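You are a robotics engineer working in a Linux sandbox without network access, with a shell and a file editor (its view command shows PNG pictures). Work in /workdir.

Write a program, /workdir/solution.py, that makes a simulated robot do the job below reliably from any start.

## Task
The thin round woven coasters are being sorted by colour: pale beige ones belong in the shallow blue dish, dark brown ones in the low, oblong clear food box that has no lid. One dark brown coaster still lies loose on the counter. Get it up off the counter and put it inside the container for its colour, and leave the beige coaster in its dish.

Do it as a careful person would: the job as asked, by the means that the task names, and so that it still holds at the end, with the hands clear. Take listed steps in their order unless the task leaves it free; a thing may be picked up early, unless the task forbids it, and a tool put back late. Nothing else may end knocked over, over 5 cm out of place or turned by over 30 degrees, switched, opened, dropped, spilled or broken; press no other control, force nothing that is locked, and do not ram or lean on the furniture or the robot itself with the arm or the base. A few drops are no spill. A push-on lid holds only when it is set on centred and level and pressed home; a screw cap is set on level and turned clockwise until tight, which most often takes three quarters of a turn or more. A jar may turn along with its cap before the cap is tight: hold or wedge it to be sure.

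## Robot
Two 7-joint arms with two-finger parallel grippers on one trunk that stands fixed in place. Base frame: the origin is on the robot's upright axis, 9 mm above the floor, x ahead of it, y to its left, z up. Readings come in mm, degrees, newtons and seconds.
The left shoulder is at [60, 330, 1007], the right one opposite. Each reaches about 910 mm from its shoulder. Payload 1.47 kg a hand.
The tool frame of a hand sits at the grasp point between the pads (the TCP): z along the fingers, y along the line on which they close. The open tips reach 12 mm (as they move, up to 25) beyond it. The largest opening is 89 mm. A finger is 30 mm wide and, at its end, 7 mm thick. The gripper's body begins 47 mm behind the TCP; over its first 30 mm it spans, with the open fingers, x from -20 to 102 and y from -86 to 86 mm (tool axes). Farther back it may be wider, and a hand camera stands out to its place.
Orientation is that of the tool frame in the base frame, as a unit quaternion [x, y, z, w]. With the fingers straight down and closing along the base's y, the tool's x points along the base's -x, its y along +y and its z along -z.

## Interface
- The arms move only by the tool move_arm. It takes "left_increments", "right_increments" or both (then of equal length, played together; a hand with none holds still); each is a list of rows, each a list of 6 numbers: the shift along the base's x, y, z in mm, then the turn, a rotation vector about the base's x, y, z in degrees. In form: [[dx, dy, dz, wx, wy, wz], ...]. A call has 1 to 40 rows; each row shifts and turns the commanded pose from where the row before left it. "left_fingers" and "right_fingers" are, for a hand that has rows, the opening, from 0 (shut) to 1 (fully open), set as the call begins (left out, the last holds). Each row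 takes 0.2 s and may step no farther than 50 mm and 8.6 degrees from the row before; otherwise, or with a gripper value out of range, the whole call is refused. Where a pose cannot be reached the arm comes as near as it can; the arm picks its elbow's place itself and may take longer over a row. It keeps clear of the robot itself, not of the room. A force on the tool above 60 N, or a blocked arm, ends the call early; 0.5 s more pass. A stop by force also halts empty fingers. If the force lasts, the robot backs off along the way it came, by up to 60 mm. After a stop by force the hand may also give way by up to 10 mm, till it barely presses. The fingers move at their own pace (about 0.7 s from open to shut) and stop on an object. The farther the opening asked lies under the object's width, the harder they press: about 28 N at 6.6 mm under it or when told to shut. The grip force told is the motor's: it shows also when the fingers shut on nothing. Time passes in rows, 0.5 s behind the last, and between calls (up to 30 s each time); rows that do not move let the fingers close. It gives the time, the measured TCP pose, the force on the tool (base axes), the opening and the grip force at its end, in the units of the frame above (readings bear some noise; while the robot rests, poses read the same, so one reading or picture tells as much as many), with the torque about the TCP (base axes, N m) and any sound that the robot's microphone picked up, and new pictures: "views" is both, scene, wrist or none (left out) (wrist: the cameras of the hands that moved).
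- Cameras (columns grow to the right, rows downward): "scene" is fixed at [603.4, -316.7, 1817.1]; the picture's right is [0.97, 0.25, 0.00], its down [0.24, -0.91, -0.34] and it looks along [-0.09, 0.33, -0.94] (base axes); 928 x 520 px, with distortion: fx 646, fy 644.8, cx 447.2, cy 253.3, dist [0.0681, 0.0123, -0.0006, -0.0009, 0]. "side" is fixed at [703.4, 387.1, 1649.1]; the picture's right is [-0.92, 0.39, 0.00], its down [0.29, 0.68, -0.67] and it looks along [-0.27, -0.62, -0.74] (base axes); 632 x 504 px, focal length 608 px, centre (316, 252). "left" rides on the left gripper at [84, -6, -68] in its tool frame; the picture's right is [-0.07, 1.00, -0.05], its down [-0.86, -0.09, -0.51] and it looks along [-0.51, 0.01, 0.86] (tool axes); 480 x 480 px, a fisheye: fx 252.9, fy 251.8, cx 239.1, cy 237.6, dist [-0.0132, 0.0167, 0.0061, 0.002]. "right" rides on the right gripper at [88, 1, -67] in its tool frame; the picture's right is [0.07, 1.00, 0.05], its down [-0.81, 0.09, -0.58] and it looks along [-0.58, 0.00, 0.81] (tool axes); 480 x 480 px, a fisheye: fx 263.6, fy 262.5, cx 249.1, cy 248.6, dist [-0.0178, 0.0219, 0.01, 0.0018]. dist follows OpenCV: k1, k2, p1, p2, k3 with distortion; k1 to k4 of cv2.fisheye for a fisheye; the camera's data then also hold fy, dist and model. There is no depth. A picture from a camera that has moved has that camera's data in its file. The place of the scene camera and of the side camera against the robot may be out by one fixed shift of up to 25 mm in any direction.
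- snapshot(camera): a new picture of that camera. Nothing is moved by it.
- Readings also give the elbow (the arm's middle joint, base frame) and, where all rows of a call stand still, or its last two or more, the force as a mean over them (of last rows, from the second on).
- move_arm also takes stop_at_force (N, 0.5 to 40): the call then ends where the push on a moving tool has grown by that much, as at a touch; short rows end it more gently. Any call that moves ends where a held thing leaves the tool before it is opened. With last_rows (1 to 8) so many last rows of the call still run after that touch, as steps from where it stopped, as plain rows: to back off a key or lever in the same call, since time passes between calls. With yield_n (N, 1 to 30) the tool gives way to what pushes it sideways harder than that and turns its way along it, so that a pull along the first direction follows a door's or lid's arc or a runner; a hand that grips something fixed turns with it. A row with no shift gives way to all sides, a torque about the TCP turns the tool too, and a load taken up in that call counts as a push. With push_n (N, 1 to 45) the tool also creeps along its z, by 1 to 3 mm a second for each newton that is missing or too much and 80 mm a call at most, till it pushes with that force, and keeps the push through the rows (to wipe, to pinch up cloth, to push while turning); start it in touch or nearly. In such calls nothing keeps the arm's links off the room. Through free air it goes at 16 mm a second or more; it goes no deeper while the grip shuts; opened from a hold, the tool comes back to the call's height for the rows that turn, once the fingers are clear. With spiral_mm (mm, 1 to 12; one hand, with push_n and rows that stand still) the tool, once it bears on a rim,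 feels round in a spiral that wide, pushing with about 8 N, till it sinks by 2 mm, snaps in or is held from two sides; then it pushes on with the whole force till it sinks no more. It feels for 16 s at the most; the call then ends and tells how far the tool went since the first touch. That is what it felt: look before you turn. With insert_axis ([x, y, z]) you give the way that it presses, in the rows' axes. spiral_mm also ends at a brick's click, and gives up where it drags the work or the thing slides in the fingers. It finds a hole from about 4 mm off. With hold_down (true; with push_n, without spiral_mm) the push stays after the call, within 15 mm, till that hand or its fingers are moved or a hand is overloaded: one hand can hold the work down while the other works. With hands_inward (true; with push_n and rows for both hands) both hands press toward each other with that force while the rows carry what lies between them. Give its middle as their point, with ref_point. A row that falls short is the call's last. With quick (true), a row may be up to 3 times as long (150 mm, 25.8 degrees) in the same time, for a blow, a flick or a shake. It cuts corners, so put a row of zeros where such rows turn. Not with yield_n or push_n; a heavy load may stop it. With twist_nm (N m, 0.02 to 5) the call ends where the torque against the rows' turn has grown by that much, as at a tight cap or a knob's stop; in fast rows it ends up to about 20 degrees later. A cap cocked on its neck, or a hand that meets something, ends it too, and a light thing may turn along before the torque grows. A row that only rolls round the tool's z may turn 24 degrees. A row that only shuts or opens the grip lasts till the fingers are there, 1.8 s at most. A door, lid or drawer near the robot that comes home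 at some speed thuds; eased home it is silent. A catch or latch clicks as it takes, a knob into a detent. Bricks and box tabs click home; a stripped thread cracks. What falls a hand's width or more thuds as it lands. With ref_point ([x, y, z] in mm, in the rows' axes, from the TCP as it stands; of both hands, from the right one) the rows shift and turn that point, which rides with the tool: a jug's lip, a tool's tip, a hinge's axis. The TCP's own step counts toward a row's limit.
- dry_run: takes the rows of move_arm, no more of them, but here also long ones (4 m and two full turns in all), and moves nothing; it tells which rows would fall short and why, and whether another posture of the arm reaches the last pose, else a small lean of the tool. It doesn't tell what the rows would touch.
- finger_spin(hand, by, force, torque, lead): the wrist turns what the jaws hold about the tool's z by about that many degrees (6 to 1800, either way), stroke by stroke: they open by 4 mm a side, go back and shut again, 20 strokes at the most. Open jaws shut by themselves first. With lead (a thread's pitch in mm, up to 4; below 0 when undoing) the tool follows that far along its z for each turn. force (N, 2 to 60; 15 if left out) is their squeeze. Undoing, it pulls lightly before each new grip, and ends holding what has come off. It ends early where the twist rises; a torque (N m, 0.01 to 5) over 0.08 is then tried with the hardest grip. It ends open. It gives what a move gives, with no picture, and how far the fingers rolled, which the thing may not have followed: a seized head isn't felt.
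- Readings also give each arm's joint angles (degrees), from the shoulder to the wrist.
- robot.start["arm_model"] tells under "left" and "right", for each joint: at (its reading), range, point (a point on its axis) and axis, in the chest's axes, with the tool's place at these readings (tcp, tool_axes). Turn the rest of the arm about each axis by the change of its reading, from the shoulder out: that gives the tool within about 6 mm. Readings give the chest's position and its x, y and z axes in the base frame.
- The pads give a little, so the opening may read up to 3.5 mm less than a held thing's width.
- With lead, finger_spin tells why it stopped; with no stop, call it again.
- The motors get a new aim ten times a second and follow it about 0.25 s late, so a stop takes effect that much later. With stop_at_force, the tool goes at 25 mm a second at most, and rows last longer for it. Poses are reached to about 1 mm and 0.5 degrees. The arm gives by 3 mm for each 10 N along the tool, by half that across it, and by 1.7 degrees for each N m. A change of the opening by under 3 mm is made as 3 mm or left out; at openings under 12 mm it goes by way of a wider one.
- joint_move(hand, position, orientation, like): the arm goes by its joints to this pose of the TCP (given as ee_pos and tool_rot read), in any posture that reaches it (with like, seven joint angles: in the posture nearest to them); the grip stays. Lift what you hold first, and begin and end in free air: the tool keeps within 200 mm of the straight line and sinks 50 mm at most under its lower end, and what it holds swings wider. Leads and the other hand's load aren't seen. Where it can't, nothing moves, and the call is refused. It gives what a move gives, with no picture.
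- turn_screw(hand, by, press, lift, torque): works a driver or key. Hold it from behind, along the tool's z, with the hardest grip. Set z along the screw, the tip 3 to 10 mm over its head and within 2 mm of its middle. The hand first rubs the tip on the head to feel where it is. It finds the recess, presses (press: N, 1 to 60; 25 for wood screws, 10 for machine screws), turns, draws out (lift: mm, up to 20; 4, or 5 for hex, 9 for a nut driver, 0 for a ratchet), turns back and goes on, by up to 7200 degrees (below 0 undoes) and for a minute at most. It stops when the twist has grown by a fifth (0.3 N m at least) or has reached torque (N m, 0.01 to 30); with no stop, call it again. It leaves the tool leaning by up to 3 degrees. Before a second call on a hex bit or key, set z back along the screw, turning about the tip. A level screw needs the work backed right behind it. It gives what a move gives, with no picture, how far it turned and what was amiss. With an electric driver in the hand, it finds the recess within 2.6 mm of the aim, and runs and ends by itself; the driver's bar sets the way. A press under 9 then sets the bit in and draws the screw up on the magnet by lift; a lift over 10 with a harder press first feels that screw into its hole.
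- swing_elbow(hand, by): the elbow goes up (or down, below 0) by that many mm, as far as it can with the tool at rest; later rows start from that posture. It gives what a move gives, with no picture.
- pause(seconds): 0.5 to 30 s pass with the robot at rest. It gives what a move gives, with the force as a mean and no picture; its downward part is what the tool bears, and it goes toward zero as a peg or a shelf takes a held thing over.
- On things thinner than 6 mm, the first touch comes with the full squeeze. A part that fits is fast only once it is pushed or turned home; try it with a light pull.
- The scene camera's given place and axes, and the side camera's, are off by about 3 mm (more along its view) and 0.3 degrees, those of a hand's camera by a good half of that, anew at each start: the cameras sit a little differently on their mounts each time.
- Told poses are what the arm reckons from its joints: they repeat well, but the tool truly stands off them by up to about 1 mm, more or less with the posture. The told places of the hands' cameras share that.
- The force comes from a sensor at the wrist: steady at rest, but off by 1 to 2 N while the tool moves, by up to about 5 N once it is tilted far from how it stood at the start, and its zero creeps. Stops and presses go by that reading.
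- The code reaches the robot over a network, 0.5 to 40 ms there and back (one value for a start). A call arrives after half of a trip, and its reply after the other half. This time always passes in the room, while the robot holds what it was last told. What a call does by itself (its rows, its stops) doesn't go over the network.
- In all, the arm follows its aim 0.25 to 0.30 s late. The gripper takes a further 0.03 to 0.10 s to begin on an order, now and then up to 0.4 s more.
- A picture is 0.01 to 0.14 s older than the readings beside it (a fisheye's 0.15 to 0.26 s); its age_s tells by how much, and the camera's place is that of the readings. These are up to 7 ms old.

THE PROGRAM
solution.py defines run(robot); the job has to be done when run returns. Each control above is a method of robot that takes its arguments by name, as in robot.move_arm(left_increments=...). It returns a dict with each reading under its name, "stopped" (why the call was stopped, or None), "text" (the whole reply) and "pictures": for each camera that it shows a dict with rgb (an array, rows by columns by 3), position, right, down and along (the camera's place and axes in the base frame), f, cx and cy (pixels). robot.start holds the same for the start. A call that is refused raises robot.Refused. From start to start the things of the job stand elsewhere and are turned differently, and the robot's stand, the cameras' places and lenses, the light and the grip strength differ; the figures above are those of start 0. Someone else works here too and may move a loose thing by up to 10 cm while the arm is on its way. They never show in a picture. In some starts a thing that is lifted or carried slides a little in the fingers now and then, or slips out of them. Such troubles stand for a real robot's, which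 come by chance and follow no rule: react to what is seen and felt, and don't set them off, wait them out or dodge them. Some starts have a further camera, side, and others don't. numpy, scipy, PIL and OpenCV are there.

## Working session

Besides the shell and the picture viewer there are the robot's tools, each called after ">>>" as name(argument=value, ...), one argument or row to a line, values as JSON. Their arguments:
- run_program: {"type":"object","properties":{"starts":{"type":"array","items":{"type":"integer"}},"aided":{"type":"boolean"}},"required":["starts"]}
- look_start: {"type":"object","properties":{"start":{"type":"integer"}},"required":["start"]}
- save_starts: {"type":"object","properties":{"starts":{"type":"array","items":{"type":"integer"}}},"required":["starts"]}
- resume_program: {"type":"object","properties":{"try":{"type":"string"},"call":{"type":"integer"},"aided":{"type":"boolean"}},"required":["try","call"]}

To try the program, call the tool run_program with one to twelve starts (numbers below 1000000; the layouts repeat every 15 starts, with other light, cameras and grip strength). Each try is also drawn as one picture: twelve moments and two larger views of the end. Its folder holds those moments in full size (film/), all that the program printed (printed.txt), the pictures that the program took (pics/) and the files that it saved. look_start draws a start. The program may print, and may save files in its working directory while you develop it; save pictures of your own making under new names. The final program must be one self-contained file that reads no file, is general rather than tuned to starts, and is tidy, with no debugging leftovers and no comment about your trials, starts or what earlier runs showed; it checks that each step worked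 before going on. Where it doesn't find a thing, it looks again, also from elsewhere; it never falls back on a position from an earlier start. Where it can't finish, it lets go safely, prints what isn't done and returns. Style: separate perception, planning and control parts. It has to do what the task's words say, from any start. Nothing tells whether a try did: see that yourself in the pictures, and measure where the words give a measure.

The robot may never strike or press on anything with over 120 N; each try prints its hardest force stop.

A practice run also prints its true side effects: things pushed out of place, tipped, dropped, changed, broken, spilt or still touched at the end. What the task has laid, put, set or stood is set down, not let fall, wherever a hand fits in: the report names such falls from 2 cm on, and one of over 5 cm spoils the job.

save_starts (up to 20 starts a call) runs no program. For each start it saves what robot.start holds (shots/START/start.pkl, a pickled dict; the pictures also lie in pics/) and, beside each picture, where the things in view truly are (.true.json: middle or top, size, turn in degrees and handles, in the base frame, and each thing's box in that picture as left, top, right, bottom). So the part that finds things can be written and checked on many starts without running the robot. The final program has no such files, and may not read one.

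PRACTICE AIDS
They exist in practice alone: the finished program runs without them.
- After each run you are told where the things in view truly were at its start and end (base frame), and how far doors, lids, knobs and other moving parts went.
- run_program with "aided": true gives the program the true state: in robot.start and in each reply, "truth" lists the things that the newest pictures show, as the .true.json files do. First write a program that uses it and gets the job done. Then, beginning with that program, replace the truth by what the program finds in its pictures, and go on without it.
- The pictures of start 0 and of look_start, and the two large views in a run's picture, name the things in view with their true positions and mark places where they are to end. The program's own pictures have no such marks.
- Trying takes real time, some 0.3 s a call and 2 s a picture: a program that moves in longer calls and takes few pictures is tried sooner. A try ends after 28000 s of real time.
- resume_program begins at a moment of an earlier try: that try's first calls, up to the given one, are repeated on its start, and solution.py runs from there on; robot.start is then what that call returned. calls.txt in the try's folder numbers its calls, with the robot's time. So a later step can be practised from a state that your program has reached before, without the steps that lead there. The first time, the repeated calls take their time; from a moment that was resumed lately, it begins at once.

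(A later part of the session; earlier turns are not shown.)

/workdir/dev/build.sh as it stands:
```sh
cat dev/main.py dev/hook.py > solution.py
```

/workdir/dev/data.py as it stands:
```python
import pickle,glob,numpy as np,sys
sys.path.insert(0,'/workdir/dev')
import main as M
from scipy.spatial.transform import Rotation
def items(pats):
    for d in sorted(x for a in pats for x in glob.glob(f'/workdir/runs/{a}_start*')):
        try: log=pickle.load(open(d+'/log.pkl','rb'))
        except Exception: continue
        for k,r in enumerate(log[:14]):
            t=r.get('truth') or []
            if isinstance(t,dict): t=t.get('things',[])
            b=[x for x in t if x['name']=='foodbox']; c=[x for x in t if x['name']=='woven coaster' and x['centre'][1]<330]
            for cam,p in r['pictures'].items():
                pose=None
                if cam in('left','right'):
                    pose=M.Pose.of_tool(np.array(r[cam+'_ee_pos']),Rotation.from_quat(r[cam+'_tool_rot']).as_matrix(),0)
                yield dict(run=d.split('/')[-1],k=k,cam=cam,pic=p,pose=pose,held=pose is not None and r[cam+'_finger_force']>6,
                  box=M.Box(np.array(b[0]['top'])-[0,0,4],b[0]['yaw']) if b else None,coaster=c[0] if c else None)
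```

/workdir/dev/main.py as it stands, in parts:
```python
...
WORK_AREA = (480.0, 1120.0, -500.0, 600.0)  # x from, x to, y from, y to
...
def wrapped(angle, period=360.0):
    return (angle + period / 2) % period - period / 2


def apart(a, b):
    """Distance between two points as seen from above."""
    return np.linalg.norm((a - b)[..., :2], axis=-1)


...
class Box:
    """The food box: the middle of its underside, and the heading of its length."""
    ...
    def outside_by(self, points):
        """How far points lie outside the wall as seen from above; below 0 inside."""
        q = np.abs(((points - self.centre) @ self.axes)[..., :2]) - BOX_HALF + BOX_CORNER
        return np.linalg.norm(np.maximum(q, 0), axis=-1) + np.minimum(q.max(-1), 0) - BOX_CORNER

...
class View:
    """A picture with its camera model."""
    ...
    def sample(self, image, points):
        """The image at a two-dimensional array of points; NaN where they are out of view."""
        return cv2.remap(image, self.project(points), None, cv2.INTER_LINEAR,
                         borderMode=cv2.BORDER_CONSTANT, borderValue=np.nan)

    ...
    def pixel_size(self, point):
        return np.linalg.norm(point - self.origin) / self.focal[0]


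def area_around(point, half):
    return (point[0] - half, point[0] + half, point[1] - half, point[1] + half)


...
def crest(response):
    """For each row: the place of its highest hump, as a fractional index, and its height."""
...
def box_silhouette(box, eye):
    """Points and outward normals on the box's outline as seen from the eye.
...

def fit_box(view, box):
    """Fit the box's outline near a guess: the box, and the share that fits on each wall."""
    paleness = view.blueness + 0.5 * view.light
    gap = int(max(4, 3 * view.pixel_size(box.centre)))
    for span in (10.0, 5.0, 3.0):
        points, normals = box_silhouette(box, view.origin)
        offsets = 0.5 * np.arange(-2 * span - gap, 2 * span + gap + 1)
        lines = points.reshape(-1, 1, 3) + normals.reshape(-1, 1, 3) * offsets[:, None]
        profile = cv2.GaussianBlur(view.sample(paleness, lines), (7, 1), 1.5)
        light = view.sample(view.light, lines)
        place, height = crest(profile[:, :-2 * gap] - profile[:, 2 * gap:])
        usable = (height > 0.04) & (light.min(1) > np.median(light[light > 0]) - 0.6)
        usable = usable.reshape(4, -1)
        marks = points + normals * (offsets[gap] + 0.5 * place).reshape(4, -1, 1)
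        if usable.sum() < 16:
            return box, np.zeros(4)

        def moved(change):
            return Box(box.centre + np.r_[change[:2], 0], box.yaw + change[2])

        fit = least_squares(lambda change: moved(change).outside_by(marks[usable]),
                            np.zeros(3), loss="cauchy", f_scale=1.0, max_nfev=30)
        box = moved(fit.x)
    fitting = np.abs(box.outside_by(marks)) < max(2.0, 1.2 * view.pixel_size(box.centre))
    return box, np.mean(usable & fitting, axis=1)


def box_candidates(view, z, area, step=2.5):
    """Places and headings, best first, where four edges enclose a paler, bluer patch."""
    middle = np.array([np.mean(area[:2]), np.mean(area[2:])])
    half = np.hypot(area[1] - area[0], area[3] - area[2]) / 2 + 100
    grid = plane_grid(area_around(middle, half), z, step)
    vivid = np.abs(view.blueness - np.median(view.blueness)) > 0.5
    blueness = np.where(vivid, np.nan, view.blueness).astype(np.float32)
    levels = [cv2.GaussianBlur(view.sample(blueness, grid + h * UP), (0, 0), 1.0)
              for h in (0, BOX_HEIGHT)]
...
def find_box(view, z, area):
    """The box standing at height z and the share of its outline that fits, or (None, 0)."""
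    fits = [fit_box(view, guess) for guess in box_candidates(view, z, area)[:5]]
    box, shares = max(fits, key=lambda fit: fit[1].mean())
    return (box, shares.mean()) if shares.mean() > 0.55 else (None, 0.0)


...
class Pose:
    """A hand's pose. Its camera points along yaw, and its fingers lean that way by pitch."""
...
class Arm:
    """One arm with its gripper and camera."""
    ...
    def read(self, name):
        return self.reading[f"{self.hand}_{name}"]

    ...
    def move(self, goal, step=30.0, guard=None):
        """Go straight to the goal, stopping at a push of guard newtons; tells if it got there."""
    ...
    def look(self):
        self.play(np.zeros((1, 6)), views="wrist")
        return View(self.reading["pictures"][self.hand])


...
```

View /workdir/dev/v.png

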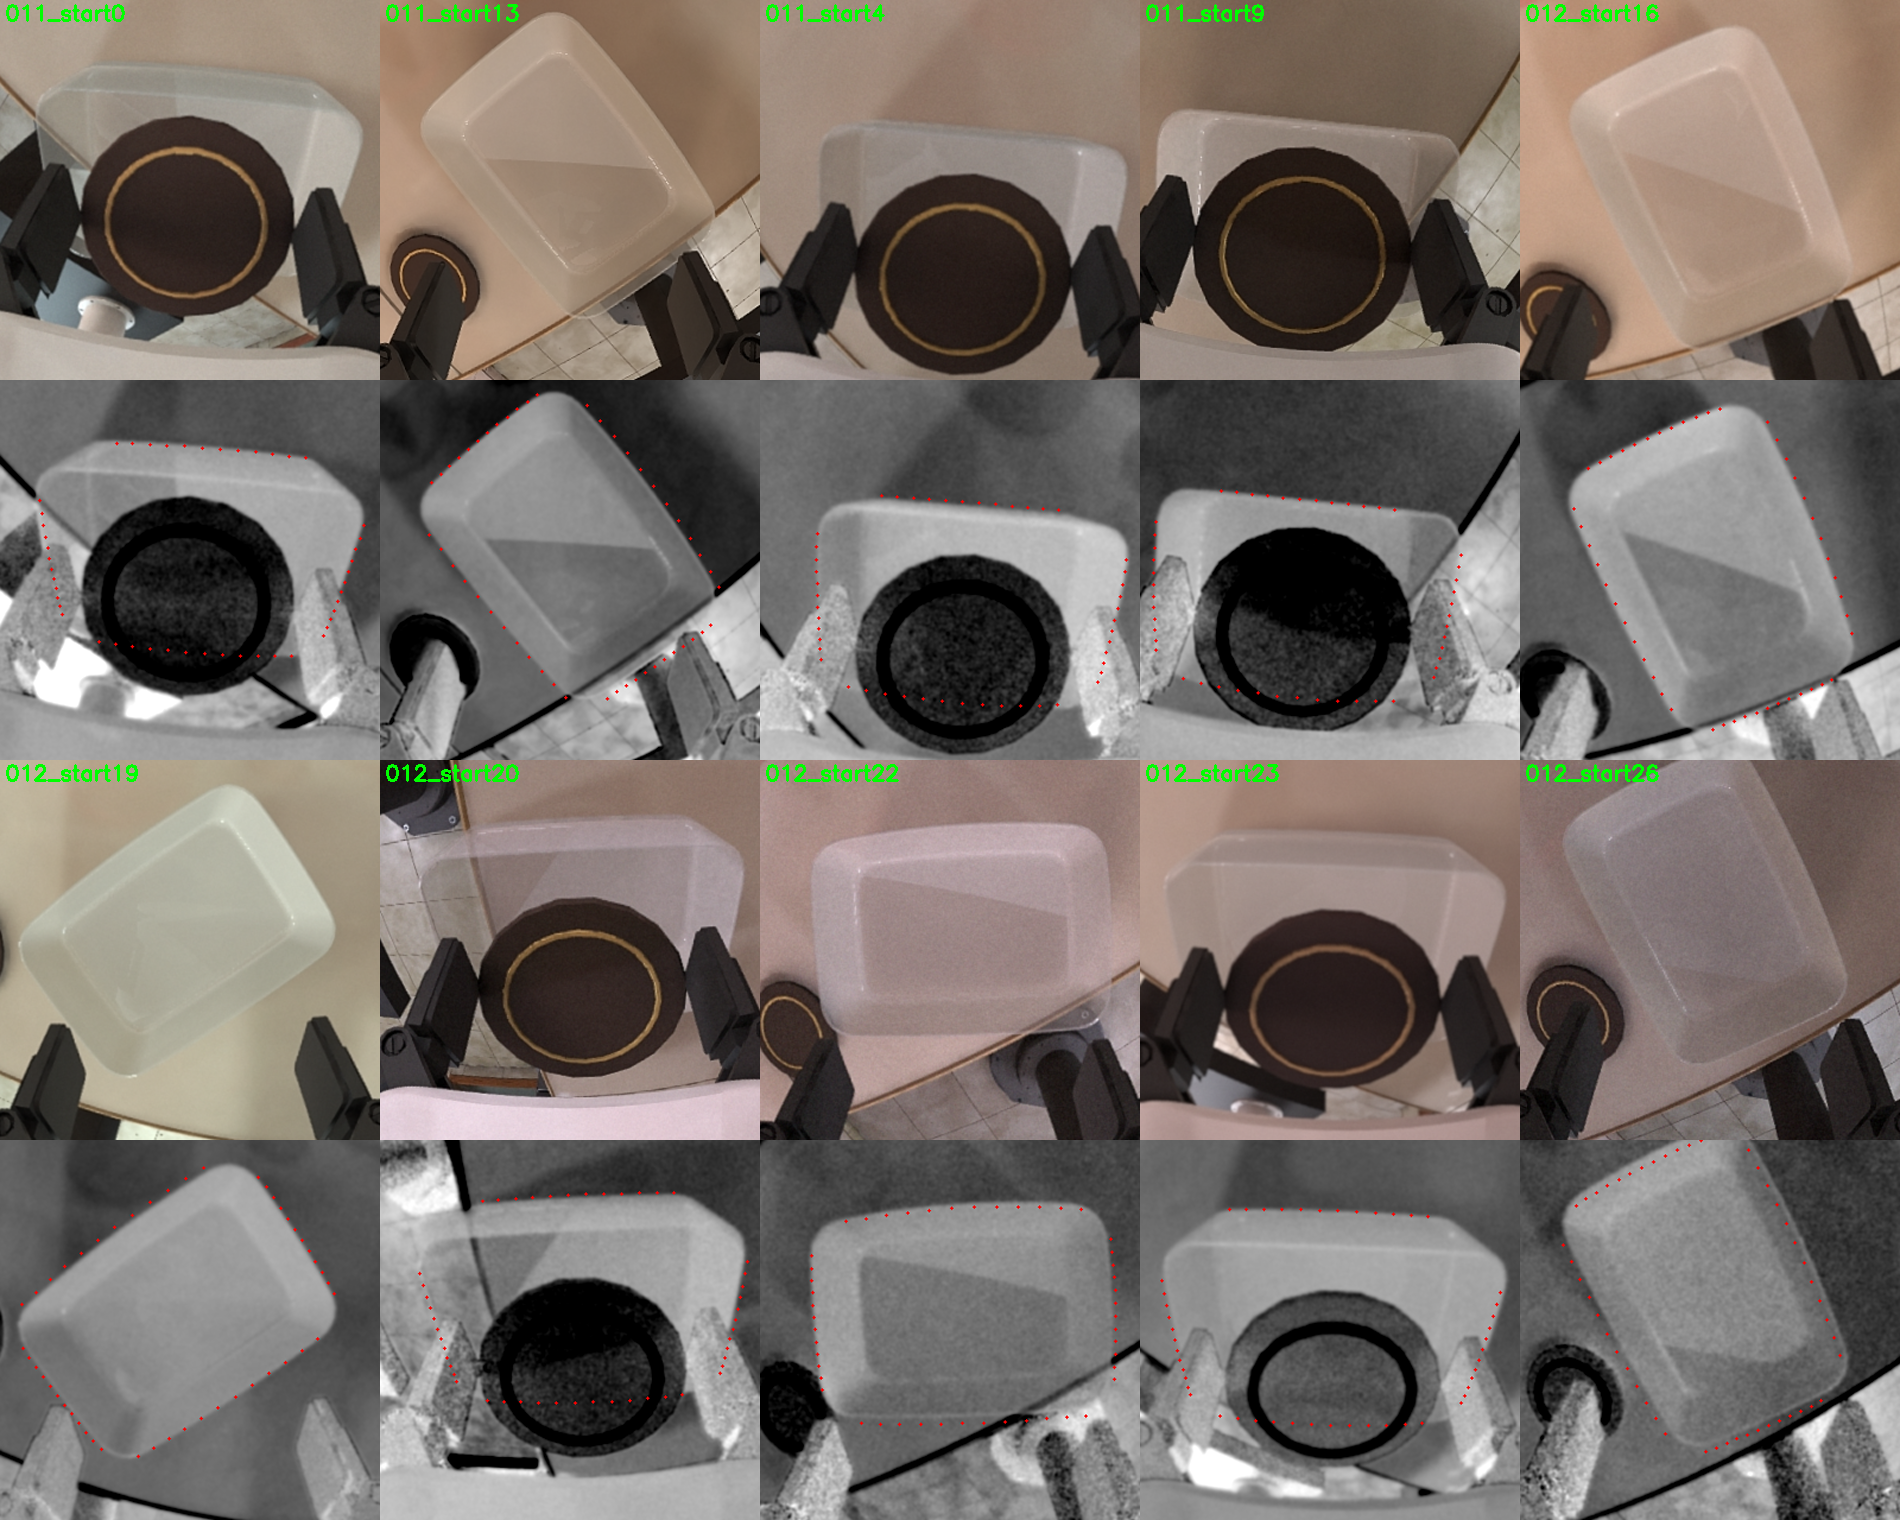

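```bash
cd /workdir; python3 - <<'E'
s=open('dev/main.py').read()
a=s.index('def fit_box('); b=s.index('def box_candidates(')
s=s[:a]+'''def wall_marks(view, box, span):
    """Where the clear plastic's blue tint ends near each point of the box's outline.

    Gives the points, by wall, and which of them were seen clear of anything dark or vivid.
    """
    points, normals = box_silhouette(box, view.origin)
    gap = int(max(4, 3 * view.pixel_size(box.centre)))
    offsets = 0.5 * np.arange(-2 * span - gap, 2 * span + gap + 1)
    lines = points.reshape(-1, 1, 3) + normals.reshape(-1, 1, 3) * offsets[:, None]
    blueness, light = (view.sample(cv2.GaussianBlur(image, (0, 0), 1.0), lines)
                       for image in (view.blueness, view.light))
    place, height = crest(blueness[:, :-2 * gap] - blueness[:, 2 * gap:])
    seen = (height > 0.035) & (height < 0.3) & (light.min(1) > np.percentile(np.nan_to_num(light), 70) - 0.7)
    return points + normals * (offsets[gap] + 0.5 * place).reshape(4, -1, 1), seen.reshape(4, -1)


def fit_box(view, box):
    """Fit the box's outline near a guess: the box, and the share of the outline that fits."""
    for span in (8.0, 5.0, 3.0):
        marks, seen = wall_marks(view, box, span)
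        if seen.sum() < 24:
            return box, 0.0
        rays = marks[seen] - view.origin

        def misfit(change):
            points = marks[seen] + rays * change[2] / rays[:, 2:]
            return Box(box.centre + change[:3], box.yaw + change[3]).outside_by(points)

        fit = least_squares(lambda change: np.r_[misfit(change), 0.15 * change[2]],
                            np.zeros(4), loss="cauchy", f_scale=1.0, max_nfev=30)
        box = Box(box.centre + fit.x[:3], box.yaw + fit.x[3])
    return box, np.sum(np.abs(fit.fun[:-1]) < max(1.5, view.pixel_size(box.centre))) / seen.size


'''+s[b:]
s=s.replace('''    box, shares = max(fits, key=lambda fit: fit[1].mean())
    return (box, shares.mean()) if shares.mean() > 0.55 else (None, 0.0)''','''    box, share = max(fits, key=lambda fit: fit[1] * (abs(fit[0].centre[2] - z) < 30))
    return (box, share) if share > 0.5 and abs(box.centre[2] - z) < 30 else (None, 0.0)''')
open('dev/main.py','w').write(s)
E
cd dev; cat > t13.py <<'E'
from data import *
from main import *
import time
np.set_printoptions(precision=1,suppress=True,linewidth=200)
def err(b,box): return np.r_[b.centre-box.centre,wrapped(b.yaw-box.yaw,180)]
lines={}; last={}
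for it in items(sys.argv[1:]):
    box=it['box'] or last.get(it['run']); 
    if box is None: continue
    last[it['run']]=box
    if it['k']>4: continue
    v=View(it['pic']); area=WORK_AREA if it['k']<4 else area_around(box.centre,130)
    c=box_candidates(v,box.centre[2]+4,area); fits=[fit_box(v,g) for g in c[:8]]
    good=[f for f in fits if apart(f[0].centre,box.centre)<32 and abs(err(*f[:1],box)[3])<8]; bad=[f for f in fits if f not in good]
    g=max(good,key=lambda f:f[1]) if good else None
    lines[it['run']]=lines.get(it['run'],'')+f" |{it['cam'][:2]} "+(f"{g[1]:.2f}"+(f"{err(g[0],box)}" if it['k']==4 else f" {apart(g[0].centre,box.centre):2.0f}") if g else ' --    ')+(f" b{max(f[1] for f in bad):.2f}" if bad else '      ')
for k,l in lines.items(): print(k[9:].ljust(3),l)
E
python3 t13.py 011 012 2>&1
```

```text
0    |le  --     b0.60 |ri 0.76  9 b0.30 |sc 0.97  4 b0.00 |si 0.78  8 b0.33 |ri 0.72[ 0.4  2.4  2.6 -0.6] b0.30
12   |le 1.00 10 b0.69 |ri 0.93 11       |sc 0.96  7 b0.43 |si 0.91  7 b0.32 |le 0.71[ 0.4  0.8 -1.9  0.3] b0.21
13   |le 1.00 11       |ri 0.78 10       |sc 1.00  2       |si  --     b0.26 |le 0.75[ 1.7  0.8 -4.3 -0.1] b0.41
14   |le 0.95 18 b0.57 |ri 0.91 12       |sc 1.00  9       |si 1.00 20       |ri 1.00[ 1.5 -1.8  2.6  0.6]      
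15   |le  --     b0.40 |ri 0.77 10       |sc 0.89  6       |si 0.75 16 b0.20 |ri 0.78[-0.3  0.4 -0.8 -0.4] b0.36
2    |le 1.00 15       |ri 1.00 15       |sc 0.94  4       |si 1.00 19       |ri 1.00[0.1 1.3 1.1 0.1]      
4    |le 0.80 17       |ri 1.00 10       |sc 0.80  9 b0.48 |si 1.00 13       |ri 0.94[-2.5 -0.6  1.1 -0.2] b0.24
5    |le 1.00 15 b0.74 |ri 0.98 11       |sc 0.94  5       |si 0.75 24 b0.58 |ri 0.73[-1.2  0.5 -2.   0.3] b0.58
6    |le 1.00 13       |ri 0.81 17       |sc 0.94  7 b0.55 |si 0.76 19       |le 0.90[-1.1 -1.8 -0.2 -0.4] b0.42
7    |le 0.91 10 b0.51 |ri 0.79 12 b0.48 |sc 1.00  9 b0.43 |si 0.72  4       |le 0.77[ 0.6 -0.8 -1.5 -0.2] b0.22
8    |le 1.00 17 b0.90 |ri 0.80 15       |sc 0.96 10       |si 0.75  9       |ri 0.92[-1.   2.9  1.   0.1] b0.43
9    |le 0.75  3 b0.67 |ri 0.80  6 b0.32 |sc 0.84 10 b0.44 |si 0.77 12 b0.34 |le 0.70[-0.4 -0.7 -0.3  0.4] b0.16
16   |le 1.00  7       |ri 0.95 18       |sc 0.92  4 b0.42 |si 0.98 17       |le 0.75[0.3 1.4 0.6 0.5] b0.43
17   |le 1.00 12       |ri 1.00  8       |sc 1.00  7 b0.55 |si 0.74 11 b0.46 |ri 1.00[-0.7 -1.8  2.8  0.3]      
18   |le 1.00 13       |ri 1.00 13       |sc 1.00 11       |si 0.86  7       |le 0.97[ 0.5 -3.2  3.2  0.3]      
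19   |le 1.00 17       |ri 1.00 10       |sc 1.00 14       |si 0.75 13       |ri 0.92[-1.2 -1.1 -2.6 -0. ] b0.00
20   |le 0.38 11 b0.45 |ri 1.00  8       |sc 0.74  2 b0.00 |si 0.82 23 b0.24 |ri 0.74[-1.6 -0.5 -1.8  0.5] b0.33
21   |le 1.00 10       |ri 0.88 17       |sc 1.00  5       |si 0.81 31       |le 0.91[-0.5 -0.8 -1.6 -0.3] b0.29
22   |le 0.78 18 b0.45 |ri 0.74 11       |sc 0.65  3 b0.00 |si  --     b0.00 |le 0.68[ 2.9 -0.4 -1.2  0.4] b0.29
23   |le 1.00  7       |ri 0.82 12       |sc 0.94 10       |si 0.76 18       |ri 0.93[ 0.9 -1.7  1.  -0. ] b0.43
24   |le 0.77  2 b0.53 |ri 0.77  9       |sc 0.80  9 b0.42 |si 0.72 13 b0.43 |le 0.68[-0.4 -0.   3.3  0.4] b0.28
25   |le 0.70 22 b0.47 |ri 1.00 11       |sc 1.00  4       |si 0.75  4       |le 1.00[-1.6 -0.9 -5.3 -0.4] b0.14
26   |le 0.94 17       |ri 0.89 12       |sc 0.97  7 b0.36 |si 0.82 12       |le 0.94[ 4.3 -4.2  2.3  0.3] b0.00
44   |le 0.73  3 b0.64 |ri 0.96 10       |sc 1.00  9       |si 0.79 14       |ri 1.00[ 1.1 -1.2 -1.9  0.6]      
```

```bash
cd /workdir; grep -v "true " runs/011_start12/trace.txt | sed -n '14,24p' | cut -c1-120; sed -n '14,20p' runs/011_start12/calls.txt; cp dev/main.py solution.py; cat >> solution.py <<'E'


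def run(robot):
    robot.start.setdefault("arm_model", {h: {"axis": [[0,0,s]]*7, "tool_axes": [[0,0,-1]]*3} for h, s in (("left",1),("right",-1))})
    L, R = Arm(robot, "left"), Arm(robot, "right")
    print(L.holding, L.pose)
    L.move(Pose(np.array([650, 100, 1150.]), -50, 40), step=20)
    L.move(Pose(np.array([650, 60, 1200.]), -70, 80), step=20)
    print(L.holding, L.pose)
    R.move(Pose(np.array([560, -200, 1100.]), 70, 90))
    R.look()
E
```

```text
  28.6 find_coaster  -> [625.16, 213.53, 933.95] [0.04s]
  32.1 move (Pose[652.6 208.  937.9] y-12 p10 r0){'guard': 4} -> True [0.01s]
       STOP stopped in row 7 (left hand): the force on the tool changed by as much as was asked; the commanded pose now 
  34.1 move (Pose[652.6 208.  917.9] y-12 p10 r0){'step': 2, 'guard': 3} -> False [0.00s]
  34.9 fit_ring  -> ([624.99, 212.74, 933.94], 1.00) [0.01s]
  35.7 move (Pose[652.8 208.  929.7] y-12 p10 r-0) -> True [0.00s]
  38.0 move (Pose[620.1 213.7 929.7] y-12 p10 r0){'step': 4} -> True [0.01s]
       fingers 0.88 88.3 26.1
  39.4 pick  -> True [0.12s]
  41.4 move (Pose[ 620.4  213.6 1013.3] y-12 p11 r0){'step': 12} -> True [0.01s]
  44.4 move (Pose[ 626.2  -16.6 1012.8] y-60 p10 r0, 20) -> True [0.01s]
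14 35.7 s move_arm
15 38.0 s move_arm
16 39.4 s move_arm
17 41.4 s move_arm
18 44.4 s move_arm
19 45.1 s move_arm
20 46.1 s move_arm
```

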